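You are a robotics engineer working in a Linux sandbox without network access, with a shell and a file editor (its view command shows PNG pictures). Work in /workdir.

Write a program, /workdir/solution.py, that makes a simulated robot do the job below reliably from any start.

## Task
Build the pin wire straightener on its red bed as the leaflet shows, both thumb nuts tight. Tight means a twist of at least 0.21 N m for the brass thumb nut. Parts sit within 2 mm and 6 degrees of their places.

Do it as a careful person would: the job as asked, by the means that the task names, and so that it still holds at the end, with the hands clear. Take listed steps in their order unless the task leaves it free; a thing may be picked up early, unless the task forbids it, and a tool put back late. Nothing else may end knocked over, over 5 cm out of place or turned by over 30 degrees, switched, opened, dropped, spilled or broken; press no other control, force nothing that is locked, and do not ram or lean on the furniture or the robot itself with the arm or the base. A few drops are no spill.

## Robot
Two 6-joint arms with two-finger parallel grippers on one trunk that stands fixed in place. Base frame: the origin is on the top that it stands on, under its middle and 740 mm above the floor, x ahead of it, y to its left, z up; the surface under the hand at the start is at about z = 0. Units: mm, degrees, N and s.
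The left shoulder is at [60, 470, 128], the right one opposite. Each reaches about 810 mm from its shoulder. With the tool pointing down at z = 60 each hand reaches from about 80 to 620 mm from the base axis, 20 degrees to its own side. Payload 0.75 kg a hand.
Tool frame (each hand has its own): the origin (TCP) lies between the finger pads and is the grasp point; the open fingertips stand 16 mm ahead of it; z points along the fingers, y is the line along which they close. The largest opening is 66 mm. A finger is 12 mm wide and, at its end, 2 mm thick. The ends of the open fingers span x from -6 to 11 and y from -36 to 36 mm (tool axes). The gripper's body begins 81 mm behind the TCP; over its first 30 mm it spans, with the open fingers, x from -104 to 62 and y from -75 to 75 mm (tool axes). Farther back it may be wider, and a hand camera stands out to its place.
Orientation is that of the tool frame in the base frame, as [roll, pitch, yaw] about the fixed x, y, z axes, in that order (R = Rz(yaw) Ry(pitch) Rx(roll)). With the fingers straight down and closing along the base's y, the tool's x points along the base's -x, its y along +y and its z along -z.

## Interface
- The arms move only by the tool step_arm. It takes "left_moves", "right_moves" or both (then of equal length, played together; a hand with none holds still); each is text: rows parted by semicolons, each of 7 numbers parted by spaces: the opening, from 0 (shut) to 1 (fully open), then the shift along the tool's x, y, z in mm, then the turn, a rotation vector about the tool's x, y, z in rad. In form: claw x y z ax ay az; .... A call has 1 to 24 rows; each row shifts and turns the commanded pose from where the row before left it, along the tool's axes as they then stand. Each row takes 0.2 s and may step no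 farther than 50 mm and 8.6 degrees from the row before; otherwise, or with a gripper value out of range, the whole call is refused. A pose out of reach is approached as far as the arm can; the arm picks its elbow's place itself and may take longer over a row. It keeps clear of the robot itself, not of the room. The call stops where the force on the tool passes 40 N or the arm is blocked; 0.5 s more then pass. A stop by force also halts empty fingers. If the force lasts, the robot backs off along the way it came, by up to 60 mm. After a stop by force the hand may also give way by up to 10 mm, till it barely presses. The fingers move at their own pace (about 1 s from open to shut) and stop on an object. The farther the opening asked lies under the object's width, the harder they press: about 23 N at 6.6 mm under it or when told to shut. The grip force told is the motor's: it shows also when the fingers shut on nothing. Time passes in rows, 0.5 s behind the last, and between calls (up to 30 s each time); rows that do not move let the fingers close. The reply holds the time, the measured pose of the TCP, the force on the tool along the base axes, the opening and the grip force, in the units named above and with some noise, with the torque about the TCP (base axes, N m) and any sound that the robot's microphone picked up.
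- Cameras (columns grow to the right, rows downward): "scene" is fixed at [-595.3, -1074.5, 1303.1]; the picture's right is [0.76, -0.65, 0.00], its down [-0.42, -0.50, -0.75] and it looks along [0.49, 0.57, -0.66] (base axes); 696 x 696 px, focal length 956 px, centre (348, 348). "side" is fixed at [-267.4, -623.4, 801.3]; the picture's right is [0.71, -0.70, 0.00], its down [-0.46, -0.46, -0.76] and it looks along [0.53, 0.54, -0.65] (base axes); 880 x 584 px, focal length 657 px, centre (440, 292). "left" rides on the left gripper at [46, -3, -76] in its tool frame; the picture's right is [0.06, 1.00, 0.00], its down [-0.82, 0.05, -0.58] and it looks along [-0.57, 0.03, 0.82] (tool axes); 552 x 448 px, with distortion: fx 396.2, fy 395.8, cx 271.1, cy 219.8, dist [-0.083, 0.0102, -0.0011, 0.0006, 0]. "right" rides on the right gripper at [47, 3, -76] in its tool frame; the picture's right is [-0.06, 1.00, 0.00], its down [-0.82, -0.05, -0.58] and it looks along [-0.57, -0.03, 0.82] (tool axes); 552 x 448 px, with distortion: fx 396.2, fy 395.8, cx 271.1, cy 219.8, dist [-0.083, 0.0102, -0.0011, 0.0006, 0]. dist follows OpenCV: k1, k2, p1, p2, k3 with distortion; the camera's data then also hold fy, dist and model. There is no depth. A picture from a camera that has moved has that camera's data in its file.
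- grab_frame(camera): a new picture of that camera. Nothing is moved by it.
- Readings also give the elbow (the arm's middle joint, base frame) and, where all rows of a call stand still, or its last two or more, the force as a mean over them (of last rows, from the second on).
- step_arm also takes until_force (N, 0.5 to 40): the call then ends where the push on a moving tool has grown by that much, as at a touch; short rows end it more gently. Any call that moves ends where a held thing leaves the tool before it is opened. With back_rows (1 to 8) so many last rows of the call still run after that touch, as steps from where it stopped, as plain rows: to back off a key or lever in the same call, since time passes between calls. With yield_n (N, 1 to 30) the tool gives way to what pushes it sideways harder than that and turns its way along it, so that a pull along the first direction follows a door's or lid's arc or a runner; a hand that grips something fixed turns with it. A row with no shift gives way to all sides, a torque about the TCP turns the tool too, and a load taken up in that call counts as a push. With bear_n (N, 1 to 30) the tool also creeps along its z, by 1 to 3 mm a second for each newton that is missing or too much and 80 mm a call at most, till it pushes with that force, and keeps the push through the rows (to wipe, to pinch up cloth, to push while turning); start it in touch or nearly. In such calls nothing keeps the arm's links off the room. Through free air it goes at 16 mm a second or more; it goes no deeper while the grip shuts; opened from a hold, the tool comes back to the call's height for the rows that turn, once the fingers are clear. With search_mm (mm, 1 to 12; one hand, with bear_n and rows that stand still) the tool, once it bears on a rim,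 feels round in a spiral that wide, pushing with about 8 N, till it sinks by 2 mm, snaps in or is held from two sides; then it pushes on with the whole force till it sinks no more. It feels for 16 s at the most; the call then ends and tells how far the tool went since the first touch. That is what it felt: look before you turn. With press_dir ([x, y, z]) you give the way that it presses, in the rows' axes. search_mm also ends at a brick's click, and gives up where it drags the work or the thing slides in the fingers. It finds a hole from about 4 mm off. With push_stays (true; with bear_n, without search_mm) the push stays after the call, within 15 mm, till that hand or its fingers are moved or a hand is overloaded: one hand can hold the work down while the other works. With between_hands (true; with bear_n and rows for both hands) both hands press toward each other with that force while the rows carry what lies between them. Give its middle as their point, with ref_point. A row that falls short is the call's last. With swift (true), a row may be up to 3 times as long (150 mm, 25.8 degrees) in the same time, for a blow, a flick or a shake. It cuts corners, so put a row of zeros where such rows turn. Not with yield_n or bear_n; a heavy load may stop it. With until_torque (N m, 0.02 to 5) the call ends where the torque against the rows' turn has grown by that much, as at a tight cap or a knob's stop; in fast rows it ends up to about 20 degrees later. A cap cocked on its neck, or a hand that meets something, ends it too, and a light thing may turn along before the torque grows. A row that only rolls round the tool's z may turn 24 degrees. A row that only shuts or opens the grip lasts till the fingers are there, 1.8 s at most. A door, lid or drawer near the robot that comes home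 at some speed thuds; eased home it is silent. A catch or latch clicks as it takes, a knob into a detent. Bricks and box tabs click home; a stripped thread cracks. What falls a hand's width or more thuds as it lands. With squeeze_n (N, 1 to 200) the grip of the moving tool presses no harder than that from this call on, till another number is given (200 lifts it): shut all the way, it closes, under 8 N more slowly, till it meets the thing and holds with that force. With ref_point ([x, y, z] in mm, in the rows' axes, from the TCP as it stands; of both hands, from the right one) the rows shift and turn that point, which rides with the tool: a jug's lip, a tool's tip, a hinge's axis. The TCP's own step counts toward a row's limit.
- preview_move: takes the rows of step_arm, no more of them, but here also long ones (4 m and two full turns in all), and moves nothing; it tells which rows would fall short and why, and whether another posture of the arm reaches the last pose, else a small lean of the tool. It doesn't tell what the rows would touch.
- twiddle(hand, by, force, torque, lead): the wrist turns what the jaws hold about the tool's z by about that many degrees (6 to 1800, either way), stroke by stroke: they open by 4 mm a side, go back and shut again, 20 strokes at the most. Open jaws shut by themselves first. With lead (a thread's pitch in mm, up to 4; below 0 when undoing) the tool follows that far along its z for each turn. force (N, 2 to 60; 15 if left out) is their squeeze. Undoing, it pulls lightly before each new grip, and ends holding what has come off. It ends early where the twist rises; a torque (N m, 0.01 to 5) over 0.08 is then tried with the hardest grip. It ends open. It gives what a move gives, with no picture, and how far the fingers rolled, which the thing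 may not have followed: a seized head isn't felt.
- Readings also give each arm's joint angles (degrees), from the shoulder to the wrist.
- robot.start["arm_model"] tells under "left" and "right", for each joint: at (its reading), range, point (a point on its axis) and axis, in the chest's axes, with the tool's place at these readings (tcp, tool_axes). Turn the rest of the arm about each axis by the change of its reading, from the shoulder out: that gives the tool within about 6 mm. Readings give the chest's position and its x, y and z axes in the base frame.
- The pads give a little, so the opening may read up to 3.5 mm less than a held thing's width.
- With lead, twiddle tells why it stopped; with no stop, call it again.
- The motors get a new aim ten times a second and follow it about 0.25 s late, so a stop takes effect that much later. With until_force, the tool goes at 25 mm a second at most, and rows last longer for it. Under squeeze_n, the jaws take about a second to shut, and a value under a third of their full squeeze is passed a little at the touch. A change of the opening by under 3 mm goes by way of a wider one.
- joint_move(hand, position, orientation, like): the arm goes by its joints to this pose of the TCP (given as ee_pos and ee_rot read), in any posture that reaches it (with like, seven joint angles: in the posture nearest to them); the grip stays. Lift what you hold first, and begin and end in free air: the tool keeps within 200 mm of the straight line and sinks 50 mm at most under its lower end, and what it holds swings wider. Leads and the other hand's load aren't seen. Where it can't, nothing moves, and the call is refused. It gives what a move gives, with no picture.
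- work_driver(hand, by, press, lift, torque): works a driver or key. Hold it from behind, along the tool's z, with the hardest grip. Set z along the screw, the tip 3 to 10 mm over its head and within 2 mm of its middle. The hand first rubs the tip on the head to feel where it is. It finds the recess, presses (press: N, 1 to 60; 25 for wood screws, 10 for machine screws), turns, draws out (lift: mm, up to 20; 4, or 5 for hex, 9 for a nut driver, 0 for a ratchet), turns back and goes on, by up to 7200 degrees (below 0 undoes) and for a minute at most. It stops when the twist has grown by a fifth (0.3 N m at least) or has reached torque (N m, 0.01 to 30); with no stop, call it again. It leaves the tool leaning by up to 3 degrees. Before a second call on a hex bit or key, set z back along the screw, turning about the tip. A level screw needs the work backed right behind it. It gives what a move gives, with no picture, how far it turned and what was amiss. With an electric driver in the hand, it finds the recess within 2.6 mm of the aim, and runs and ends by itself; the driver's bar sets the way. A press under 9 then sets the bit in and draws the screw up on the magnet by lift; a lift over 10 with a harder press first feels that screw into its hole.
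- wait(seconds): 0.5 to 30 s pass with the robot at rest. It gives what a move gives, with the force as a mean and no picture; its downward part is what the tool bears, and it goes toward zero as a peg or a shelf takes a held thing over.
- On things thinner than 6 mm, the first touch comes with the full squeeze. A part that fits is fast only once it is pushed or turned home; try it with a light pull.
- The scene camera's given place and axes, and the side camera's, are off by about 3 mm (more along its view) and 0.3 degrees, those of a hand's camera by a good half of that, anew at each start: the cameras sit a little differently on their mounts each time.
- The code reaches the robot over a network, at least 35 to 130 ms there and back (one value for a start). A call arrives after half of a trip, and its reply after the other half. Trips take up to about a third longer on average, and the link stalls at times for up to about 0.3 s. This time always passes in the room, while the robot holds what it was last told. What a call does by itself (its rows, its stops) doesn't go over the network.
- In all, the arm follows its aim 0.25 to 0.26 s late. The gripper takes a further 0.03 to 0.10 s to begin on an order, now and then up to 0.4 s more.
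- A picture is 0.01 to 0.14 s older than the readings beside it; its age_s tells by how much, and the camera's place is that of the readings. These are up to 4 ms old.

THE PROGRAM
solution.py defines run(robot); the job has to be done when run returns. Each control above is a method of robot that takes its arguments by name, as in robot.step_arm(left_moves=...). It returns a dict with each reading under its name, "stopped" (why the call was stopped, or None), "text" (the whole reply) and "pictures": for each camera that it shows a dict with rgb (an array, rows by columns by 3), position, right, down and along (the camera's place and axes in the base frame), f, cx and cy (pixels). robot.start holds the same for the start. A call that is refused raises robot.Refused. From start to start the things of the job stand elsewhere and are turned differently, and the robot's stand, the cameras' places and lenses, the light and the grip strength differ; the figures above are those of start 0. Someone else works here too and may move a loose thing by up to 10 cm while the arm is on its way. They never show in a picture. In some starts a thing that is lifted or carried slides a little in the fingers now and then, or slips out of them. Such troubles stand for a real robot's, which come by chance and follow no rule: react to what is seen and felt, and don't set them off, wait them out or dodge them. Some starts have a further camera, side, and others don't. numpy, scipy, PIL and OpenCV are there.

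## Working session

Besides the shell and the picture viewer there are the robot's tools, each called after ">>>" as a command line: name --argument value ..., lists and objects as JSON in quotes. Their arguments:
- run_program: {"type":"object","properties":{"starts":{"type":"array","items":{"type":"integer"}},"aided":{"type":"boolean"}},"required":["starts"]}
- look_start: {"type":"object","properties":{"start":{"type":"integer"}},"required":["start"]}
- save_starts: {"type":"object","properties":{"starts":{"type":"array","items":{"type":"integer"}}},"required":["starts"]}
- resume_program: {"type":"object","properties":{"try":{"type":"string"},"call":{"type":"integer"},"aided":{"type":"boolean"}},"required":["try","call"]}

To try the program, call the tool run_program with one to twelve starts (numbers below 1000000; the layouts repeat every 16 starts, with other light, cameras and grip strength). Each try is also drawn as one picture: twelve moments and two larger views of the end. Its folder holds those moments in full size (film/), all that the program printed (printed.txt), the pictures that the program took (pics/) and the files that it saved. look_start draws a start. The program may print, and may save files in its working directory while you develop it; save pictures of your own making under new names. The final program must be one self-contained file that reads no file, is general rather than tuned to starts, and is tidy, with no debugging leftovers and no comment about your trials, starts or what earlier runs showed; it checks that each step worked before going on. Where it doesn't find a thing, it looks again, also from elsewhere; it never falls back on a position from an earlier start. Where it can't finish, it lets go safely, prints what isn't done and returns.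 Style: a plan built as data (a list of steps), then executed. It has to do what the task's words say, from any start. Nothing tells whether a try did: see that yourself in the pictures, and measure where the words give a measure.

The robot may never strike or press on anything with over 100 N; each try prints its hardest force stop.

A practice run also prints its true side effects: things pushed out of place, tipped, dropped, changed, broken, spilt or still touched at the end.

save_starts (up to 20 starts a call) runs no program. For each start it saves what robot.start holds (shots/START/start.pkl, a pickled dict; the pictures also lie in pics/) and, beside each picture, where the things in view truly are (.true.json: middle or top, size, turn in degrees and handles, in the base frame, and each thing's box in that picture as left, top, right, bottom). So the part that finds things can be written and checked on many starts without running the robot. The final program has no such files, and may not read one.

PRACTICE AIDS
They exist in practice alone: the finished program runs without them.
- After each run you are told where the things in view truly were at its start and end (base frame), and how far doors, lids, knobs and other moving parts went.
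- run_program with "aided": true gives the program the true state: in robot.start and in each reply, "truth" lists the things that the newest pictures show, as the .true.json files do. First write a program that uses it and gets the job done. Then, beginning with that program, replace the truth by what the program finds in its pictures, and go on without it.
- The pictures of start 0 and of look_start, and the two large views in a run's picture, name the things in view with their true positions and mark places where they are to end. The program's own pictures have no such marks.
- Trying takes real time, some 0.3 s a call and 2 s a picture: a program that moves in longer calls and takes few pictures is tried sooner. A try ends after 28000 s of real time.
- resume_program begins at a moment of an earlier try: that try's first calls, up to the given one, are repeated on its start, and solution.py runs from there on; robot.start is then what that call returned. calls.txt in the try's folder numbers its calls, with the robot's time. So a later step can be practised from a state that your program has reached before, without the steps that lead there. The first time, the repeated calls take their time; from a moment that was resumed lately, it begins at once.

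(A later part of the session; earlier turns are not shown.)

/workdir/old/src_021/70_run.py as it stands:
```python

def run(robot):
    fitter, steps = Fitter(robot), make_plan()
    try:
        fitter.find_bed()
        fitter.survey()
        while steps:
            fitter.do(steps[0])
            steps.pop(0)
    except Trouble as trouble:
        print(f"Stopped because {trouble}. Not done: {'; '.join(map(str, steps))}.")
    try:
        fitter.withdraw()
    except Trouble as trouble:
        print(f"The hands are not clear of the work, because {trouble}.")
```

```bash
cd /workdir; cat src/40_bench.py src/37_calib.py
```

```text
# ---------------------------------------------------------------------------------------
# What stands on the table, and how far a hand keeps from it
# ---------------------------------------------------------------------------------------

class Solid:
    """A box with rounded upright edges, given by the pose of the middle of its top."""

    def __init__(self, top, size, rounding=0.0):
        self.to_local = inverse(top @ shift([0, 0, -size[2] / 2]))
        self.half, self.rounding = np.array(size) / 2 - [rounding, rounding, 0], rounding
        self.top = top[2, 3] if top[2, 2] > 0.999 else np.inf

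    def distance(self, points):
        def beyond(a, b):
            return np.hypot(np.maximum(a, 0), np.maximum(b, 0)) + np.minimum(np.maximum(a, b), 0)

        x, y, z = np.moveaxis(np.abs(apply(self.to_local, points)) - self.half, -1, 0)
        return beyond(beyond(x, y) - self.rounding, z)


def block(frame, x, y, top, width, length, rounding=0.0):
    """A solid that stands on the table."""
    return Solid(frame @ shift([x, y, top]), [width, length, top + 50], rounding)


def pillar(frame, x, y, top, radius):
    return block(frame, x, y, top, 2 * radius, 2 * radius, radius)


def slope(frame, foot, head, thickness, width):
    """A solid that leans from its foot (x, z) to its head (x, z)."""
    run, rise = np.subtract(head, foot)
    top = frame @ shift([head[0], 0, head[1]]) @ turn("y", np.degrees(np.arctan2(run, rise)))
    return Solid(top, [thickness, width, np.hypot(run, rise)])


def box_points(low, high, counts):
    return np.array(list(itertools.product(*map(np.linspace, low, high, counts))))


HAND_BODY = np.vstack([box_points((-32, -75, -111), (32, 75, -81), (3, 7, 2)),
                       box_points((-110, -25, -140), (-45, 25, -81), (3, 3, 2)),
                       box_points((-25, -40, -225), (25, 40, -140), (2, 3, 3)),
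                       box_points((33, -15, -95), (62, 15, -63), (2, 2, 2))])


def hand_points(opening, held=None):
    """Points on the hand and on what it holds, in the tool's frame."""
    fingers = finger_points(opening, [0, 5, 10, 16, 23, 32, 45, 62, 80], (-5.0, 10.5))
    points = [fingers.reshape(-1, 3), HAND_BODY]
    if held is not None:
        half = np.array([held.kind.width, held.kind.length, 0]) / 2
        points.append(apply(held.pose, box_points(-half - UP * held.kind.height, half, (2, 7, 2))))
    return np.vstack(points)


class Bench:
    """The places of the bed, the leaflet, the rack, the plate's stand and the parts."""

    def __init__(self, shoulders):
        self.shoulders = shoulders
        self.bed = self.leaflet = self.rack = self.stand = None
        self.parts = []

    def loose(self, kind):
        return [part for part in self.parts if part.kind is kind and not part.built]

    def built(self, kind):
        return [part for part in self.parts if part.kind is kind and part.built]

    def in_work_area(self, points, margin=0.0):
        x, y = np.moveaxis(np.asarray(points)[..., :2] - self.bed[:2, 3], -1, 0)
        return (x < WORK_DEPTH - margin) & (y < WORK_LEFT - margin) & (y > WORK_RIGHT + margin)

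    def on_fixture(self, place):
        """Whether a place lies on the bed, the rack or the plate's stand, or under the leaflet."""
        areas = [(self.bed, 47, 139), (self.rack, 20, 106), (self.stand, 27, 88),
                 (self.leaflet @ shift([300, 0, 0]), 300, LEAFLET_WIDTH / 2)]
        return any(np.all(np.abs(apply(inverse(frame), place)[:2]) < half)
                   for frame, *half in areas if frame is not None)

    def fixtures(self):
        """The solids that stay where they are: the robot's own, the leaflet, the bounds, the bed and the holders."""
        base, bed, width = np.eye(4), self.bed, LEAFLET_WIDTH + 16
        solids = [pillar(base, 0, 0, 58, 51), pillar(base, 0, 0, 95, 40), slope(base, (0, 60), (-160, 600), 44, 60),
                  slope(self.leaflet, (0, 0), (LEAFLET_SETBACK, LEAFLET_HEIGHT), 16, width),
                  slope(self.leaflet, (LEAFLET_DEPTH, 0), (LEAFLET_SETBACK - 20, LEAFLET_HEIGHT - 40), 30, width)]
        for x, y, _ in self.shoulders:
            solids += [pillar(base, x, y, 90, 68), Solid(shift([x, y, 200]), [196, 196, 110], 98)]
        if bed is not None:
            area = shift(bed[:3, 3])
            solids += [block(area, WORK_DEPTH + 100, 0, 900, 200, 3000),
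                       block(area, 0, WORK_LEFT + 100, 900, 3000, 200),
                       block(area, 0, WORK_RIGHT - 200, 105, 400, 400),
                       block(bed, 0, 0, 11, 94, 278), block(bed, 0, 0, BED_TOP, 80, 228)]
            for x, y in STUDS:
                solids += [block(bed, x, y, POST_TOP, 28, 20), pillar(bed, x, y, STUD_TOP, 4)]
        if self.rack is not None:
            solids.append(block(self.rack, 0, 0, RACK_TOP, 40, 212))
        if self.stand is not None:
            solids.append(block(self.stand, 0, 0, 8, 58, 178))
        return solids

    def solids(self, without=None):
        solids = self.fixtures()
        for part in self.parts:
            if part is not without:
                size = [part.kind.width, part.kind.length, part.kind.height]
                solids.append(Solid(part.pose, size, 0.0 if part.kind is PLATE else part.kind.width / 2))
        return solids


def clearance(arm, q, points, solids, cap):
    """For each row of joint angles, how far the arm and the points on its hand keep from the solids, up to `cap`."""
    elbow, wrist, _ = (frame[:, :3, 3] for frame in arm.frames(q))
    tools = arm.pose_at(q)
    places = np.concatenate([apply(tools, points), np.linspace(elbow, wrist, 5, axis=1)], axis=1).astype(np.float32)
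    radii = np.append(np.zeros(len(points)), [62, 50, 45, 45, 45])
    middles = places.mean(axis=1)
    spans = (norm(places - middles[:, None]) + radii).max(axis=1)
    nearest = np.full(len(q), float(cap))
    for solid in solids:
        rows = solid.distance(middles) - spans < nearest
        columns = (places[..., 2].min(axis=0) - radii < solid.top + cap)
        if rows.any() and columns.any():
            gaps = solid.distance(places[rows][:, columns]) - radii[columns]
            nearest[rows] = np.minimum(nearest[rows], gaps.min(axis=1))
    return nearest


# ---------------------------------------------------------------------------------------
# Choosing how to hold a part
# ---------------------------------------------------------------------------------------

LOOK_BACK, LIFT, HOVER = 55.0, 45.0, 22.0
PICK_GAP = 12.0  # how much wider than a part the fingers open
SLACK = 2.5  # how much larger than life the map's solids and the hand's outline may be
TIP = np.array([3.0, 0.0, FINGER_TIP])
SWING = np.linspace(-40, 50, 10)  # leans that make a quarter turn with the hand clear of the table
HEAVY_REACH = 555.0  # how far out the middle of the hand may be for the shoulder to lift the plate


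def pick_opening(part):
    return part.kind.width + (8.0 if part.tumbled and part.kind in RINGS else PICK_GAP)


def release_opening(kind):
    return kind.width + (5.0 if kind is ROLLER else PICK_GAP)


def held_pose(part, lean, spin=0.0):
    """Where a part is to sit in the tool's frame: its grip on the middle of the pads."""
    grip = min(part.kind.grip, 0.6 * part.kind.height) if part.tumbled else part.kind.grip
    dip = max(np.sin(np.radians(lean)) * (corner - TIP[0]) for corner in (-2, 10))
    # Slanting fingertips that only came as far as a ring's axis would squeeze it out.
    past = 5 * np.sin(np.radians(lean)) * (part.kind in RINGS)
    return shift(TIP) @ turn("y", lean - 180) @ shift([-past, 0, grip - dip]) @ turn("z", spin)


@dataclass
class Stance:
    """How an arm stands when the part that it holds is at a pose."""
    arm: Arm
    held: np.ndarray  # the part in the tool's frame
    spin: float  # how far a round part is turned about its axis
    cost: float = 0.0

    def tool(self, pose):
        return pose @ turn("z", self.spin) @ inverse(self.held)


def best_stance(arm, held, part, solids, rise, shunned=()):
    """The cheapest stance in which to leave a part at its pose coming from `rise` above, or with no rise to take it.

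    Tool poses like the `shunned` ones cost more.
    """
    spins = np.zeros(1) if part.kind is PLATE else np.arange(0, 360, 7.5)
    tools = Stance(arm, held, spins).tool(part.pose)
    ways = [shift(UP * share * (rise or LIFT)) @ tools for share in (0, 0.5, 1)]
    if not rise:
        ways += [tools @ shift(-UP * LOOK_BACK * share) for share in (0.5, 1)]
    q = arm.joints_for(np.stack(ways, axis=1))
    room = np.minimum(q - JOINT_LOW, JOINT_HIGH - q).min(axis=1)
    costs = np.where(room.min(axis=1) > 0, 0.0, np.inf)
    if part.kind is PLATE:
        reach = norm((apply(tools, -UP * arm.links[2] / 2) - arm.shoulder)[:, :2])
        costs += np.where(reach < HEAVY_REACH, 0.1 * np.maximum(reach - 500, 0), np.inf)
    rows = np.flatnonzero(np.isfinite(costs))
    if len(rows):
        level = max(apply(tools[rows[0]], TIP)[2], part.place[2] - part.kind.height + 0.5)
        points = hand_points(release_opening(part.kind) if rise else pick_opening(part))
        gap = clearance(arm, q[rows].reshape(-1, 6), points, [solid for solid in solids if solid.top > level], 12)
        body = apply(tools[rows], HAND_BODY)[..., 2].min(axis=1)
        gap = np.minimum(gap.reshape(len(rows), -1).min(axis=1), np.where(body > 0, body, -np.inf))
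        if part.tumbled and not rise:
            lowest = apply(tools[rows], points)[..., 2].min(axis=1)
            gap = np.minimum(gap, 2 + np.minimum(lowest, clearance(arm, q[rows, 0], points, solids, 12)))
        costs[rows] += np.where(gap > -SLACK, 60 / (np.maximum(gap, 0) + 1) - 20 * np.minimum(gap, 0), np.inf)
        costs[rows] += 0.25 * np.maximum(25 - room[rows], 0).sum(axis=1) + 0.015 * np.abs(q[rows, 0, 5])
        # A nearly straight elbow makes fine moves shaky.
        costs[rows] += (0.012 if rise else 0.003) * np.maximum(70 - q[rows, 0, 2], 0) ** 2
        for other in shunned:
            costs[rows] += 25 * np.exp(-(angle_of(inverse(other) @ tools[rows]) / 30) ** 2)
    return Stance(arm, held, spins[costs.argmin()], costs.min())


def leans_for(part, goal):
    """The angles between the fingers and a part's axis that are worth trying, the smallest first."""
    if part.kind is PLATE:
        # Leaning more, the fingers hold the plate by their corners alone and it tips.
        return 0, 5, -5, 10, -10, 15, 20
    if part.kind is AXLE and part.tumbled:
        # Taken at a slant, a fallen axle is stood up by a quarter turn.
        return (-40, -45, -50, 55) if goal[2, 2] > 0.9 else (-70, 70, -90, 90)
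    return sorted(range(-45, 41, 5), key=abs)


def plan_transfer(arms, bench, part, goal, rise, shunned=()):
    """The cheapest pair of stances in which one arm takes a part and leaves it at a goal, and its cost."""
    solids, best, least = bench.solids(without=part), None, np.inf
    for lean in leans_for(part, goal):
        if least < 11 + 0.2 * abs(lean):
            break
        for arm, spin in itertools.product(arms, (90, -90) if part.kind is PLATE else (0,)):
            held = held_pose(part, lean, spin)
            take = best_stance(arm, held, part, solids, 0, shunned)
            cost = take.cost + 0.2 * abs(lean)
            if cost + 4 < least:
                leave = best_stance(arm, held, Part(part.kind, goal), solids, rise)
                if cost + leave.cost < least:
                    best, least = (take, leave), cost + leave.cost
    return best, least


def free_spots(bench, kind, near, lying=False):
    """Poses in which a part could stand or lie on the table with room for a hand, the nearest to a place first."""
    places = at_height(np.mgrid[120:560:20, -600:600:20].reshape(2, -1).T, kind.width / 2 if lying else kind.height)
    places = places[bench.in_work_area(places, 100)]
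    places = places[np.argsort(norm(places - near))]
    yaws = [0, 90, 180, 270] if lying else [0, -30, 30] if kind is PLATE else [0]
    spots = (shift(places)[:, None] @ turn("z", yaws) @ turn("y", -90 * lying)).reshape(-1, 4, 4)
    spine = np.linspace([0, -0.5, 0], [0, 0.5, 0], 7) * (kind.length - kind.width) + UP * (4 - kind.height)
    spine = np.vstack([spine, np.zeros(3)])
    solids = bench.solids() + [pillar(np.eye(4), x, y, 90, 145) for x, y, _ in bench.shoulders]
    room = np.min([solid.distance(apply(spots, spine)) for solid in solids], axis=(0, 2)) - kind.width / 2
    chosen = []
    for spot in spots[room > 30]:
        if all(norm((spot - other)[:3, 3]) > 50 or angle_of(inverse(other) @ spot) > 1 for other in chosen):
            chosen.append(spot)
    return chosen


def plan_turn(arms, bench, part, shunned):
    """The stance in which to take an upturned nut, and a place and a heading with room to swing the hand over it."""
    solids, points = bench.solids(without=part), hand_points(release_opening(NUT))
    held = held_pose(part, SWING[0])
    stances = sorted((best_stance(arm, held, part, solids, 0, shunned) for arm in arms), key=lambda stance: stance.cost)
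    for stance, spot in itertools.product(stances, free_spots(bench, NUT, part.place)[:30]):
        place, arm = at_height(spot[:3, 3], NUT.width / 2), stance.arm
        for yaw in arm.heading_to(place) + np.array([0, 30, -30, 60, -60, 90, -90]):
            poses = np.vstack([tool_pose(place + UP * rise, yaw, SWING, TIP) for rise in (0, LIFT)])
            if (stance.cost < 90 and arm.reaches(poses, 8).all()
                    and clearance(arm, arm.joints_for(poses), points, solids, 15).min() >= 15):
                return stance, place, yaw
    raise Trouble("there is no room to turn the thumb nut over")

# ---------------------------------------------------------------------------------------
# Finding the bed, and calibrating the arms on it
# ---------------------------------------------------------------------------------------

def bed_candidates(views):
    """Poses of red patches that could be the bed, the likeliest first."""
    found = []
    for view in views:
        _, labels = cv2.connectedComponents((is_red(view.image) & (view.clear > 0)).astype(np.uint8))
        for label in np.flatnonzero(np.bincount(labels.ravel())[1:] > 300) + 1:
            outline = max(cv2.findContours((labels == label).astype(np.uint8), cv2.RETR_EXTERNAL,
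                                           cv2.CHAIN_APPROX_NONE)[0], key=len)
            points = view.on_level(outline, BED_TOP - 4)[:, :2].astype(np.float32)
            middle, sides, _ = cv2.minAreaRect(points)
            misfit = abs(max(sides) - 290) + 2 * abs(min(sides) - 110)
            if 60 < middle[0] < 600 and abs(middle[1]) < 600:
                found.append((misfit, middle))
    return [flat_pose(*middle, 0) for _, middle in sorted(found)]


def find_holes(view, bed, trusted):
    """The pixels of the bed's five holes in the order of HOLES (NaN where hidden), or None.

    Unless the bed's pose is `trusted`, all five have to be in view.
    """
    top, spots = TopView(view, BED_TOP, bed[:3, 3], 180), []
    for peak in top.peaks(top.roundness(HOLE_RADIUS), 0.5, 15):
        (x, y, radius), support = fit_outline([view], lambda v: circle(v[2], BED_TOP) + [v[0], v[1], 0],
                                              [*peak[:2], HOLE_RADIUS], [3, 3, 1], (3, 2))
        paint, seen = view.colours(circle(8.5)[0] + peak)
        if support > 0.8 and abs(radius - HOLE_RADIUS) < 1.1 and np.mean(is_red(paint) & seen) > 0.8:
            spots.append((x, y, BED_TOP))
    spots = np.reshape(spots, (-1, 3))
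    fitted, count = match_pattern(spots, HOLES, 8.0)
    if count < (3 if trusted else 5):
        return None
    gaps = norm(apply(flat_pose(*fitted) if count == 5 else bed, at_height(HOLES, BED_TOP)) - spots[:, None])
    pixels = np.where(gaps.min(axis=0)[:, None] < 8, view.project(spots[gaps.argmin(axis=0)]), np.nan)
    return pixels if np.isfinite(pixels).sum() >= 6 else None


def calibrate(arms, sightings, bed):
    """Fit the arms' errors and the bed's pose to (view, hole pixels) pairs; gives that pose and the misfit."""
    size = len(ERROR_SPREAD)

    def misses(values):
        holes = apply(flat_pose(*values[:3]), at_height(HOLES, BED_TOP))
        result = []
        for arm, scaled in zip(arms, values[3:].reshape(-1, size)):
            own = [(view, pixels) for view, pixels in sightings if view.arm is arm]
            if own:
                errors = scaled * ERROR_SPREAD
                cameras = arm.pose_at(np.array([view.q for view, _ in own]), errors) @ arm.camera_in_tool(errors)
                seen = own[0][0].pixels(apply(inverse(cameras), holes))
                result.append(np.nan_to_num(seen - [pixels for _, pixels in own]).ravel() / 0.25)
        return np.concatenate(result + [values[3:]])

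    values = np.concatenate([bed[:2, 3], [yaw_of(bed)]] + [arm.errors / ERROR_SPREAD for arm in arms])
    values = least_squares(misses, values, max_nfev=8).x
    fit = least_squares(misses, values, loss="soft_l1", f_scale=2, max_nfev=15)
    for arm, scaled in zip(arms, fit.x[3:].reshape(-1, size)):
        arm.errors = scaled * ERROR_SPREAD
    return flat_pose(*fit.x[:3]), 0.25 * np.median(np.abs(fit.fun[:10 * len(sightings)]))
```

```bash
cd /workdir; cat src/50_survey.py src/70_run.py
```

```text
# ---------------------------------------------------------------------------------------
# Getting about, and looking around
# ---------------------------------------------------------------------------------------

# Views of the bed for calibration: yaw off the arm's heading, lean, and the camera's distance.
BED_VIEWS = [(0, 5, 290), (40, -5, 250), (-25, -5, 270), (60, 10, 210), (30, 25, 260), (0, 20, 210),
             (-35, 25, 270), (-50, 5, 230), (-20, 10, 190), (15, -8, 195), (25, 5, 340)]
BEST_RAY = np.array([-np.sin(np.radians(25)), 0, np.cos(np.radians(25))])
TRAVEL_GAP = 25.0


class Scout:
    """Moves the arms between places without touching anything, and keeps the bench's map."""

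    def __init__(self, robot):
        self.robot = robot
        self.arms = [Arm(robot, hand) for hand in ("left", "right")]
        self.bench = Bench([arm.shoulder for arm in self.arms])
        self.fixed_cameras = [name for name in ("scene", "side") if name in robot.start["pictures"]]
        self.views, self.sightings, self.spots = [], [], {}

    # Getting about

    def gaps(self, arm, q):
        """How far an arm, with what it holds, keeps from everything at each row of joint angles."""
        points = hand_points(arm.opening, arm.held)
        return np.minimum(clearance(arm, q, points, self.bench.solids(), TRAVEL_GAP),
                          apply(arm.pose_at(q), points)[..., 2].min(axis=1))

    def travel(self, arm, pose):
        """Bring an arm to a pose by the first route that keeps clear, with the other arm out of the way."""
        for other in self.arms:
            if other is not arm and self.in_the_way(other):
                self.swing(other, self.parking(other))
        self.swing(arm, pose)

    def side_ways(self, arm, pose):
        """Ways that bring a load to a pose over the bed from the bed's side rather than across the work."""
        bed = self.bench.bed
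        start, end = (apply(inverse(bed), tool[:3, 3]) for tool in (arm.pose, pose))
        lane = np.array([85.0, 165.0])
        if np.all(np.abs(start[:2]) < lane * 0.6) or np.any(np.abs(end[:2]) > lane):
            return []
        ways = []
        for side in (1, -1) if start[0] > 0 else (-1, 1):
            stops = [np.clip(start[1], -lane[1], lane[1])] * int(side * start[0] < lane[0]) + [end[1]]
            poses = shift(apply(bed, [(side * lane[0], y, end[2]) for y in stops]) - pose[:3, 3]) @ pose
            if side * start[0] > -40 and arm.reaches(poses).all():
                ways.append(list(arm.joints_for(poses)))
        return ways

    def swing(self, arm, pose):
        def raised(q, height):
            tool = arm.pose_at(q)
            return arm.joints_for(shift(UP * max(height - tool[2, 3], 0)) @ tool)

        def tucked(q):
            tool = tool_pose(at_height(arm.shoulder + apply(turn("z", q[0]), [290, 0, 0]), 230), q[0] - q[5])
            return arm.joints_for(tool)

        start, goal = arm.q, arm.joints_for(pose)
        if not np.isfinite(goal).all():
            raise Trouble("a pose is out of reach")
        heavy = arm.held is not None and arm.held.kind is PLATE
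        ways = self.side_ways(arm, pose) if arm.held and not heavy else []
        routes = ways + [[raised(start, pose[2, 3])] + way for way in ways]
        routes += [[]] + [[raised(start, height), raised(goal, height)] for height in (130, 180)]
        routes += [[raised(start, 150), tucked(start), tucked(goal), raised(goal, 150)]]
        best, widest = None, -np.inf
        for route in routes:
            corners = [q for q in [start, *route, goal] if np.isfinite(q).all()]
            path = np.vstack([np.linspace(a, b, 2 + int(np.abs(b - a).max() / 2))
                              for a, b in zip(corners, corners[1:])])
            gaps = self.gaps(arm, path)
            # Near its ends a route may keep as close as they are.
            places = arm.pose_at(path)[:, :3, 3]
            needed = np.minimum.reduce([gaps[end] + 0.15 * norm(places - places[end]) for end in (0, -1)])
            spare = (gaps - np.minimum(needed, TRAVEL_GAP)).min()
            if arm.held:
                # A load is carried no higher than it has to be.
                spare -= 0.15 * max(places[:, 2].max() - max(places[0, 2], places[-1, 2], 130), 0)
            if spare > widest:
                best, widest, narrowest = path, spare, gaps[1:].min() - min(gaps[0], 0)
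            if spare > -2:
                break
        LOG("  swing", arm.hand, pose[:3, 3], len(route), round(widest, 1), round(narrowest, 1))
        if narrowest < -1:
            raise Trouble("there is no clear way")
        stopped = arm.follow(best, 22 if heavy else 40)["stopped"]
        if stopped:
            raise Trouble(f"the arm was {stopped}")

    @staticmethod
    def parking(arm):
        return tool_pose(at_height(arm.shoulder + [240, -30 * arm.side, 0], 260), 0)

    def in_the_way(self, arm):
        return norm(arm.pose[:3, 3] - self.parking(arm)[:3, 3]) > 40

    def park(self):
        for arm in sorted(self.arms, key=lambda arm: -arm.pose[2, 3]):
            if self.in_the_way(arm):
                self.swing(arm, self.parking(arm))

    # Looking around

    def glance(self, arm, pose):
        """The view from a pose, or None if the arm doesn't get there."""
        arm.opening = FULL_OPENING
        try:
            self.travel(arm, pose)
        except Trouble:
            LOG("NO GLANCE", sys.exc_info()[1])
            return None
        return arm.look()

    def look_at(self, arm, target, turned, lean, distance):
        """A view of a target from a clear pose near the wished one (`turned` is off the arm's heading), or None."""
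        options = itertools.product((0, -15, 15, -30, 30), (0, 6, 12, 20, 28), (0, 25, 50, 90, 140))
        options = np.array(sorted(options, key=lambda option: np.abs(option) @ [1, 1.5, 0.5]))
        poses = tool_pose(target, arm.heading_to(target) + turned + options[:, 0], lean + options[:, 1],
                          arm.mount[:3, 3] + BEST_RAY * (distance + options[:, 2:]))
        arm.opening = FULL_OPENING
        for pose in poses[arm.reaches(poses, 6)]:
            if self.gaps(arm, arm.joints_for(pose)[None])[0] >= TRAVEL_GAP:
                return self.glance(arm, pose)
        return None

    def note_overview(self):
        """Rough places of the leaflet and the bed from the fixed cameras."""
        self.views = [View(self.robot.grab_frame(camera=name)["pictures"][name]) for name in self.fixed_cameras]
        self.bench.leaflet = find_leaflet(self.views)
        self.bench.bed = next(iter(bed_candidates(self.views)), None)

    def red_patches(self):
        """Where the bed may be, as the fixed cameras show and then as the hands' cameras do."""
        yield from bed_candidates(self.views)[:2]
        for heading, arm in itertools.product((-60, -20), self.arms):
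            place = arm.shoulder + apply(turn("z", heading * arm.side), [260, 0, 200])
            view = self.glance(arm, tool_pose(place, heading * arm.side, 20))
            yield from bed_candidates([view])[:1] if view else []

    def find_bed(self):
        """Move the arms out of the fixed cameras' view, and try the red patches until one has the bed's holes."""
        self.note_overview()
        self.park()
        self.note_overview()
        for self.bench.bed in self.red_patches():
            self.sightings = []
            nearer_first = sorted(self.arms, key=lambda arm: norm(arm.shoulder - self.bench.bed[:3, 3]))
            if all(map(self.calibrate_arm, nearer_first)):
                for view in self.views:
                    view.update()
                self.bench.leaflet = find_leaflet(self.views)
                return
        raise Trouble("the red bed is not to be seen")

    def calibrate_arm(self, arm):
        """Look at the bare bed's holes from many sides; gives whether they showed often enough."""
        count = 0
        for turned, lean, distance in BED_VIEWS:
            view = self.look_at(arm, at_height(self.bench.bed[:3, 3], BED_TOP), turned * arm.side, lean, distance)
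            if view is None:
                continue
            arm.learn_bias(view)
            self.views.append(view)
            pixels = find_holes(view, self.bench.bed, trusted=count >= 3)
            LOG(" bedview", arm.hand, turned, lean, distance, None if pixels is None else np.isfinite(pixels).sum() // 2)
            if pixels is not None:
                self.sightings.append((view, pixels))
                count += 1
                if count <= 4:
                    self.bench.bed, _ = calibrate(self.arms, self.sightings, self.bench.bed)
        if count < 4:
            return False
        self.bench.bed, misfit = calibrate(self.arms, self.sightings, self.bench.bed)
        arm.tint = table_tint([view for view in self.views if view.arm is arm], self.bench.bed)
        LOG("calib", arm.hand, count, misfit, self.bench.bed[:2, 3], yaw_of(self.bench.bed), arm.errors)
        return misfit < 1

    def note_rings(self, view, middle=None, reach=330):
        """Enter the loose rings that a view shows into the map."""
        # An upturned nut looks much like a spacer, and no nut is handled before the spacers are built.
        small = UPTURNED_NUT if len(self.bench.built(SPACER)) == SPACER.count else SPACER
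        close_up = view.arm is not None and middle is not None
        for kind, place, quality in find_rings(view, (ROLLER, NUT, small), middle, reach):
            if not self.bench.in_work_area(place, -50) or self.bench.on_fixture(place):
                continue
            quality *= min(1.0, (300 / norm(place - view.pose[:3, 3])) ** 0.5)
            overlapping = [part for part in self.bench.parts if part.kind in RINGS and not part.built
                           and norm(part.place[:2] - place[:2]) < 0.42 * (part.kind.width + kind.width)]
            part = min(overlapping, key=lambda part: norm(part.place - place), default=None)
            if part is None:
                self.bench.parts.append(Part(kind, shift(place), quality))
            elif not part.tumbled and (quality >= part.quality - 0.05 or (close_up and part.kind is kind)):
                part.kind, part.pose, part.quality = kind, shift(place), quality

    def note_tumbled(self, view, kind):
        """Enter a fallen axle, or a ring that lies tilted or on top of something, if further views bear it out."""
        def is_new(pose):
            pixel = view.project(pose[:3, 3])
            known = [apply(part.pose, -UP * depth) for part in self.bench.parts if part.kind.name == kind.name]
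            return (self.bench.in_work_area(pose[:3, 3])
                    and all(norm(view.on_level(pixel, place[2])[0] - place) > 9 for place in known))

        depth = AXLE.height / 2 if kind is AXLE else 0
        for guess in filter(is_new, find_bars(view) if kind is AXLE else find_bores(view, kind)):
            pose, support = fit_tumbled([view], kind, guess)
            LOG("  tumbled?", pose[:3, 3], pose[:3, 2], support)
            if support > 0.65 and is_new(pose):
                closer = [self.look_at(view.arm, pose[:3, 3], turned, 0, 180) for turned in (45, -45)]
                views = [view, *filter(None, closer)]
                pose, support = fit_tumbled(views, kind, guess)
                LOG("  tumbled!", pose[:3, 3], pose[:3, 2], support, len(views))
                keep_view("tumbled_" + kind.name, views[-1], part=pose)
                if len(views) > 1 and support > 0.6 and is_new(pose):
                    self.bench.parts.append(Part(kind, lay_axle(pose) if kind is AXLE else pose))
                    return

    def note_pattern(self, view, find, z, pattern, needed):
        """Add a view's spots on a level to those that its arm has seen; gives the pattern's pose if enough shows.

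        Where the new spots make up a good part of the pattern, the arm has a look at all of it.
        """
        spots = self.spots.setdefault((view.arm.hand, z), [])
        _, before = match_pattern(np.reshape(spots, (-1, 3)), pattern, 3.5)
        for spot in find(view, z):
            if self.bench.in_work_area(spot):
                spots[:] = [other for other in spots[-60:] if norm(other - spot) > 4] + [spot]
        pose, count = match_pattern(np.reshape(spots, (-1, 3)), pattern, 3.5)
        if count >= needed:
            return flat_pose(*pose)
        if count > max(before, needed - 3):
            LOG("  partial", z, pose, count)
            whole = self.look_at(view.arm, at_height(pose, z), 0, 0, 290)
            return whole and self.note_pattern(whole, find, z, pattern, needed)
        return None

    def note_axles(self, view):
        bench, top = self.bench, RACK_FLOOR + AXLE.height
        if bench.rack is None:
            bench.rack = self.note_pattern(view, find_axle_tops, top, RACK_SLOTS, 5)
            if bench.rack is not None:
                bench.parts += [Part(AXLE, shift(place)) for place in apply(bench.rack, at_height(RACK_SLOTS, top))]
            return
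        slots = [place for place in apply(bench.rack, at_height(RACK_SLOTS, top))
                 if find_axle_top(view, place, 5) is not None]
        strays = [place for place in find_axle_tops(view, AXLE.height)
                  if bench.in_work_area(place) and not bench.on_fixture(place)]
        for place in slots + strays:
            if self.missing([AXLE]) and all(norm((part.place - place)[:2]) > 25 for part in bench.parts):
                closer = self.look_at(view.arm, place, 0, 10, 170)
                if closer and find_axle_top(closer, place, 5) is not None:
                    bench.parts.append(Part(AXLE, shift(place)))

    def note_plate(self, view):
        for floor in (STAND_TOP, 0):
            pose = self.note_pattern(view, find_plate_holes, floor + PLATE.height, PLATE_HOLES, 6)
            if pose is not None:
                if floor and self.bench.stand is None:
                    self.bench.stand = pose
                self.bench.parts.append(Part(PLATE, pose @ shift(UP * (floor + PLATE.height))))
                return

    def note_resting_plate(self, views):
        """Enter the plate if it rests above its place, on the studs or the axles."""
        fits = [(view, *find_face(view, PLATE, self.bench.bed @ shift(UP * z), 0))
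                for view in views for z in (59, 64, 69, 74)]
        view, pose, support = max(fits, key=lambda fit: fit[2])
        LOG("  resting", apply(inverse(self.bench.bed), pose[:3, 3]), pose[:3, 2], support)
        if support > 0.5 and has_colour_of(PLATE, view, pose):
            self.bench.parts.append(Part(PLATE, pose))

    def note_view(self, view):
        """Enter what a view shows into the map."""
        if view.arm is None:
            view.tint = table_tint([view], self.bench.bed)
            self.note_rings(view, self.bench.bed[:3, 3], 520)
            return
        self.note_rings(view)
        if self.missing([AXLE]):
            self.note_axles(view)
        if self.missing([PLATE]):
            self.note_plate(view)

    def missing(self, kinds):
        return [kind for kind in kinds if sum(part.kind.name == kind.name for part in self.bench.parts) < kind.count]

    def search(self, kinds, earlier=(), trail=(), most=30):
        """Take the views that show most of what is least seen so far, until all parts of these kinds are found.

        The surroundings of the places on a `trail` come first.
        """
        grid = at_height(np.mgrid[20:700:35, -900:900:35].reshape(2, -1).T, max(kind.height for kind in kinds))
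        grid = grid[self.bench.in_work_area(grid, 60)]
        grid = grid[np.min([solid.distance(grid) for solid in self.bench.fixtures()], axis=0) > -10]
        options = []
        for arm in self.arms:
            headings, radii, turns, leans = np.mgrid[-105:46:15, 210:520:75, -135:136:45, -15:16:15].reshape(4, -1)
            places = arm.shoulder + radii[:, None] * turn("z", headings * arm.side)[:, :3, 0]
            poses = tool_pose(at_height(places, 235), headings * arm.side + turns, leans)
            poses = poses[arm.reaches(poses, 5)]
            arm.opening = FULL_OPENING
            poses = poses[self.gaps(arm, arm.joints_for(poses)) >= TRAVEL_GAP]
            lens = next(view for view in self.views if view.arm is arm)
            options += zip(itertools.repeat(arm), poses, lens.shows(poses @ arm.camera_in_tool(), grid))
        unseen = np.ones(len(grid))
        for view in earlier:
            if view.arm is not None:
                unseen *= 1 - 0.7 * view.shows(view.pose[None], grid)[0]
        if len(trail):
            unseen *= 0.03 + np.exp(-(norm(grid[:, None, :2] - np.array(trail)[:, :2]).min(axis=1) / 110) ** 2)
        for _ in range(most):
            if not self.missing(kinds):
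                return
            gains = [(shown @ unseen) * (1.0 if self.in_the_way(arm) else 0.7) for arm, _, shown in options]
            arm, pose, shown = options.pop(int(np.argmax(gains)))
            view = self.glance(arm, pose)
            if view is None:
                continue
            self.views.append(view)
            if len(trail) and self.missing([AXLE]):
                self.note_tumbled(view, AXLE)
            self.note_view(view)
            for ring in self.missing(kinds):
                if len(trail) and ring in RINGS:
                    self.note_tumbled(view, ring)
            unseen *= 1 - 0.7 * shown
            LOG(" search", arm.hand, pose[:3, 3], round(max(gains), 1), [kind.name for kind in self.missing(kinds)])

    def survey(self):
        for view in reversed(self.views):
            self.note_view(view)
        self.search((AXLE, SPACER, ROLLER, PLATE, NUT), self.views)
        self.bench.leaflet = find_leaflet(self.views)



def run(robot):
    """Find the kit, work through the plan, and leave the hands clear."""
    fitter, steps = Fitter(robot), make_plan()
    try:
        fitter.find_bed()
        fitter.survey()
        while steps:
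            fitter.do(steps[0])
            steps.pop(0)
    except MISHAPS as trouble:
        print(f"Stopped because {trouble}. Not done: {'; '.join(map(str, steps))}.")
    try:
        fitter.withdraw()
    except MISHAPS as trouble:
        print(f"The hands are not clear of the work, because {trouble}.")
```

```bash
cd /workdir; sed -n 1,290p src/60_build.py
```

```text
# ---------------------------------------------------------------------------------------
# Taking a part and putting it in its place
# ---------------------------------------------------------------------------------------

@dataclass(frozen=True)
class Step:
    """One thing to do to one part on the bed."""
    verb: str
    kind: Kind
    seat: tuple  # the part's place in the bed's frame
    entry: float  # height of its underside where it first meets the hole, axle, stud or thread
    floor: float  # height of its underside at the end

    def __str__(self):
        return f"{self.verb} the {self.kind.name} at ({self.seat[0]:g}, {self.seat[1]:g}) on the bed"

    @property
    def rise(self):
        """How far above its place the part begins to go down."""
        return self.entry - self.floor + HOVER

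    @property
    def caught(self):
        """The height under which the part can only drop into its place."""
        return self.floor + 2.5 if self.kind in (PLATE, NUT) else self.entry - 6


def guide(held, seat, aside=(0, 0)):
    """A function that gives, for each height of a held part's underside, the tool's pose that has it over a seat."""
    return lambda underside: (shift(UP * (underside + held.kind.height - seat[2, 3])) @ seat
                              @ shift([*aside, 0]) @ inverse(held.pose))


ATTEMPTS = 8
TOUCH = 5.0  # N by which the push grows when the tool is held up
# Where to aim beside the believed place when a part doesn't go in: ahead and sideways of the hand.
ASIDES = [(0, 0), (0, 0), (1.2, 0), (-1.2, 0), (0, 1.2), (0, -1.2), (1.3, 1.3), (-1.3, -1.3), (1.3, -1.3), (-1.3, 1.3)]
PITCH, HEAD_HEIGHT = 1.25, 10.0
WRIST_SWING, NUT_OPENING = 155.0, NUT.width + 16
# The twist to go for, and the least that leaves 0.21 N m after the wrist's friction.
TIGHT, TIGHT_ENOUGH = 0.36, 0.29


class Fitter(Scout):
    """Carries out the steps."""

    def __init__(self, robot):
        super().__init__(robot)
        self.shunned = []  # tool poses from which the present step has gone wrong
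        self.trail = []  # places where its part has been

    def goal(self, step, underside=None):
        """The pose of a step's part with its underside at a height; by default, in its place."""
        underside = step.floor if underside is None else underside
        return self.bench.bed @ shift([*step.seat, underside + step.kind.height])

    # Fine moves.  `tool_at` gives the tool's pose for each height of a point on it.

    def centre(self, arm, tool_at, point, height, tolerance, tries, limit):
        """Steer a point of the tool over its place while it sinks to a height, unless it is held up."""
        for _ in range(tries):
            now = apply(arm.pose, point)
            miss = norm((apply(tool_at(now[2]), point) - now)[:2])
            LOG("   centre", miss, now[2] - height, arm.push)
            if (miss < tolerance and abs(now[2] - height) < 2) or arm.push > limit:
                break
            lower = max(height - 0.5, now[2] - 2 - (now[2] - height) / 3)
            arm.steer(tool_at(height if now[2] < height - 1.5 else lower))

    def sink(self, arm, tool_at, point, height, stride, limit):
        """Lower a point of the tool step by step, until it is at a height or is held up; gives where it ends."""
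        now, owed = apply(arm.pose, point)[2], 0.0
        while now > height + 0.7 and arm.push < limit and owed < 20:
            wanted = max(now - min(stride, 1.5 + (now - height) / 3), height - 1)
            arm.steer(tool_at(wanted))
            now = apply(arm.pose, point)[2]
            owed = max(0.0, owed + now - wanted)
            LOG("   sink", apply(arm.pose, point) - apply(tool_at(height), point), arm.reply[arm.hand + "_contact_force"])
        return now

    # Taking

    def sight(self, part, view):
        """Correct a part's place from a close view; gives whether it is there."""
        if part.kind is AXLE and part.tumbled:
            middle = part.pose @ shift(-UP * AXLE.height / 2)
            middle, support = refit([view], axle_outline(view, middle), middle, [0.1, 4, 2, 3, 0.1], (9, 5, 3, 2))
            pose = middle @ shift(UP * AXLE.height / 2)
        elif part.kind is AXLE:
            top = find_axle_top(view, part.place, 8)
            pose, support = (part.pose, 0) if top is None else (shift(top - part.place) @ part.pose, 1)
        else:
            self.note_rings(view, part.place, 110)
            kinds = (NUT, UPTURNED_NUT) if part.kind.name == NUT.name else (part.kind,)
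            fits = [(*find_face(view, kind, part.pose, 14), kind) for kind in kinds]
            pose, support, part.kind = max(fits, key=lambda fit: fit[1])
        LOG("  sight", part.kind.name, part.place, pose[:3, 3], support)
        if support > 0.55:
            part.pose = pose
        return support > 0.55

    def take(self, part, stance):
        arm, kind, opening = stance.arm, part.kind, pick_opening(part)
        self.trail.append(part.place)
        arm.opening = opening
        self.travel(arm, stance.tool(part.pose) @ shift(-UP * LOOK_BACK))
        view = arm.look()
        found = self.sight(part, view)
        keep_view("look_" + kind.name, view, part=part.pose)
        grasp = stance.tool(part.pose)
        depth = apply(grasp, TIP)[2]
        self.shunned.append(grasp)
        if not found:
            self.bench.parts.remove(part)
            raise Trouble(f"the {kind.name} is not where it was")
        if part.kind is not kind:
            raise Trouble(f"what was taken for a {kind.name} lies otherwise or is something else")
        beside = [solid for solid in self.bench.solids(without=part) if solid.top > depth]
        if (not arm.reaches(grasp, -3)
                or clearance(arm, arm.joints_for(grasp)[None], hand_points(opening), beside, 1) < -SLACK - 1.5):
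            raise Trouble(f"there is no room to take the {kind.name} that way")

        def tool_at(height):
            return grasp @ shift(UP * (height - depth) / grasp[2, 2])

        above = part.place[2] + (12 if part.tumbled else 4)
        arm.move(tool_at(above + 14), 12)
        self.centre(arm, tool_at, TIP, above, 1.5, 7, arm.push + TOUCH)
        down = self.sink(arm, tool_at, TIP, depth, 6, arm.push + TOUCH) < depth + 3
        arm.ease(4)
        if down:
            arm.set_opening(0)
            arm.rest(2)
        LOG("  grip", down, arm.width, arm.reply[arm.hand + "_finger_force"], (inverse(grasp) @ arm.pose)[:3, 3])
        held = self.find_grip(arm, part, stance) if abs(arm.width - kind.width + 1) < 3.5 else None
        if held is None or norm((held - stance.held)[:2, 3]) > 6:
            keep_view("miss_" + kind.name, arm.look(), part=part.pose)
            arm.set_opening(opening)
            arm.retreat(grasp @ shift(-UP * LOOK_BACK))
            raise Trouble(f"the fingers did not close well on the {kind.name}")
        self.bench.parts.remove(part)
        self.shunned.pop()
        arm.held = Part(kind, held)
        if not self.on_studs(arm):
            arm.lift(LIFT)
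        self.check_held(arm)

    def find_grip(self, arm, part, stance):
        """The pose in the tool's frame of a part just gripped.  The fingers have centred and squared it."""
        view, held = arm.look(), inverse(arm.pose) @ part.pose @ turn("z", stance.spin)
        attitude = turn("y", np.degrees(np.arctan2(-held[0, 2], -held[2, 2])) - 180)
        held = shift(held[:3, 3] * [1, 0, 1]) @ attitude @ turn("z", 90 * round(yaw_of(inverse(attitude) @ held) / 90))
        if part.kind is not AXLE:
            seen, support = find_face(view, part.kind, view.tool @ held, 10)
            LOG("  in hand", (inverse(held) @ inverse(view.tool) @ seen)[:3, 3], support)
            if support > 0.55:
                held = inverse(view.tool) @ seen
        keep_view("shut_" + part.kind.name, view, held=held)
        return held

    def still_holds(self, arm):
        """Whether the held part is still in the fingers.  If not they are opened, to let go of anything else."""
        kind, here = arm.held.kind, arm.pose[:3, 3]
        self.trail += list(np.linspace(self.trail[-1] if self.trail else here, here, 4))
        if arm.width < kind.width - 5:
            arm.held = None
            arm.set_opening(release_opening(kind))
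            LOG("  SLIP", kind.name, here)
        return arm.held is not None

    def check_held(self, arm):
        name = arm.held.kind.name
        if not self.still_holds(arm):
            raise Trouble(f"the {name} slipped out of the fingers")

    def fetch(self, step):
        """Take a part for a step, the nearest if it can be, by way of the table if need be; gives the arm."""
        kind, goal = step.kind, self.goal(step)[:3, 3]
        if self.missing([kind]):
            self.spots.clear()
            self.search([NUT, UPTURNED_NUT] if kind is NUT else [kind], trail=self.trail, most=12)
        for part in self.bench.loose(UPTURNED_NUT) if kind is NUT else []:
            self.turn_over(part)
        parts = sorted(self.bench.loose(kind), key=lambda part: (not part.tumbled, norm(part.place - goal)))
        for part in parts:
            cost, stances, spot = self.plan_fetch(part, step)
            if part.tumbled and kind is AXLE:
                part.swap_ends()
                other = self.plan_fetch(part, step)
                if other[0] < cost:
                    cost, stances, spot = other
                else:
                    part.swap_ends()
            LOG("STEP", step, part.place, cost, stances and (stances[0].arm.hand, int(np.degrees(np.arctan2(-stances[0].held[0, 2], -stances[0].held[2, 2]))), int(stances[0].spin), int(stances[1].spin)), None if spot is None else spot[:3, 3])
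            if stances:
                self.take(part, stances[0])
                if spot is None:
                    return stances[0].arm
                self.set_down(stances[1], spot)
                return self.fetch(step)
        self.bench.parts = [part for part in self.bench.parts if part not in parts]
        raise Trouble(f"no hand can bring a {kind.name} to its place" if parts else f"no {kind.name} is to be seen")

    def plan_fetch(self, part, step):
        """The cheapest start for a part: the cost, the stances, and the spot where it is first set down, if any."""
        goal, kind = self.goal(step), part.kind
        best, tried = (np.inf, None, None), 0
        if kind is AXLE or not part.tumbled:
            stances, cost = plan_transfer(self.arms, self.bench, part, goal, step.rise, self.shunned)
            best = cost, stances, None
        if best[0] < 70 or (kind is AXLE and not part.tumbled):
            return best
        for spot in free_spots(self.bench, kind, (goal[:3, 3] + part.place) / 2, lying=kind is AXLE)[:40]:
            onward = plan_transfer(self.arms, self.bench, Part(kind, spot), goal, step.rise)[1]
            if onward < 45:
                stances, cost = plan_transfer(self.arms, self.bench, part, spot, LIFT, self.shunned)
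                if cost + onward < best[0]:
                    best = cost + onward, stances, spot
                tried += 1
                if tried >= (12 if best[2] is None else 4):
                    break
        return best

    def turn_over(self, part):
        """Set an upturned nut on its rim, take it anew from the side of its head, and set it on its collar."""
        stance, place, yaw = plan_turn(self.arms, self.bench, part, self.shunned)
        LOG("TURN", part.place, stance.arm.hand, stance.cost, place, yaw)
        arm, pad = stance.arm, TIP - UP * 5.5
        self.take(part, stance)
        head = apply(arm.held.pose, -UP * (NUT.height - HEAD_HEIGHT / 2))
        self.lay(arm, tool_pose(place, yaw, SWING[-1], head) @ arm.held.pose)
        nut, place = Part(NUT, arm.pose @ arm.held.pose), at_height(apply(arm.pose, head), place[2])
        nut.swap_ends()
        self.let_go(arm, 0)
        # The open fingers stay on both sides of the rim, so that it can't roll away.
        arm.follow(arm.joints_for(tool_pose(place + UP * 3, yaw, SWING[::-1], pad)), 10)
        self.centre(arm, lambda z: tool_pose(at_height(place, z), yaw, SWING[0], pad), pad, place[2], 1.5, 6,
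                    arm.push + TOUCH)
        arm.set_opening(0)
        arm.rest(2)
        arm.held = Part(NUT, inverse(arm.pose) @ nut.pose)
        keep_view("rim", arm.look(), held=arm.held.pose)
        arm.lift(LIFT)
        self.check_held(arm)
        self.clear_hands()

    # Putting

    def measure_grip(self, arm):
        """See how a ring or the plate now sits in the fingers."""
        part, view = arm.held, arm.look()
        believed = view.tool @ part.pose
        seen, support = find_face(view, part.kind, believed, 10)
        change = inverse(believed) @ seen
        LOG("  hover", change[:3, 3], np.degrees(Rotation.from_matrix(change[:3, :3]).as_rotvec()), support)
        keep_view("hover_" + part.kind.name, view, held=part.pose, bed=self.bench.bed)
        if support > 0.55:
            part.pose = part.pose @ change

    def measure_foot(self, arm, tool_at, step, limit):
        """See where a held axle's foot is, by holding it in front of the dark hole."""
        part, hole, height = arm.held, self.goal(step, step.entry - AXLE.height)[:3, 3], 14
        camera = apply(tool_at(step.entry + height), arm.mount[:3, 3]) - hole
        for ahead in (0, 3.5, -3.5, 7, -7):
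            share = (height + 1.5) / (camera[2] - height) - (4.9 + ahead) / norm(camera[:2])
            aside = shift(at_height(camera * share, 0))
            self.centre(arm, lambda z: aside @ tool_at(z), part.foot, step.entry + height, 1.5, 5, limit)
            view = arm.look()
            keep_view("hover_axle", view, held=part.pose, bed=self.bench.bed)
            seen = find_axle_foot(view, apply(view.tool, part.foot), hole)
            if seen is not None:
                part.pose = shift((apply(inverse(view.tool), seen) - part.foot) * [1, 0, 1]) @ part.pose
                return

    def lower_part(self, arm, step, seat):
        """Lower an axle or a ring into its place, aiming anew where it is held up; gives whether it went in."""
        part, limit = arm.held, arm.push + TOUCH
        for aside in ASIDES:
            self.check_held(arm)
            unmeasured = part.pose
            if part.kind is AXLE:
                self.measure_foot(arm, guide(part, seat), step, limit)
            else:
                self.measure_grip(arm)
            tool_at = guide(part, seat, aside)
            self.centre(arm, tool_at, part.foot, step.entry + 3, 0.6, 12, limit)
            height = self.sink(arm, tool_at, part.foot, step.entry - 4.5, 2, limit)
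            if height < step.entry - 3:
                height = self.sink(arm, tool_at, part.foot, step.floor, 5, limit)
                if height > step.floor + 2:
```

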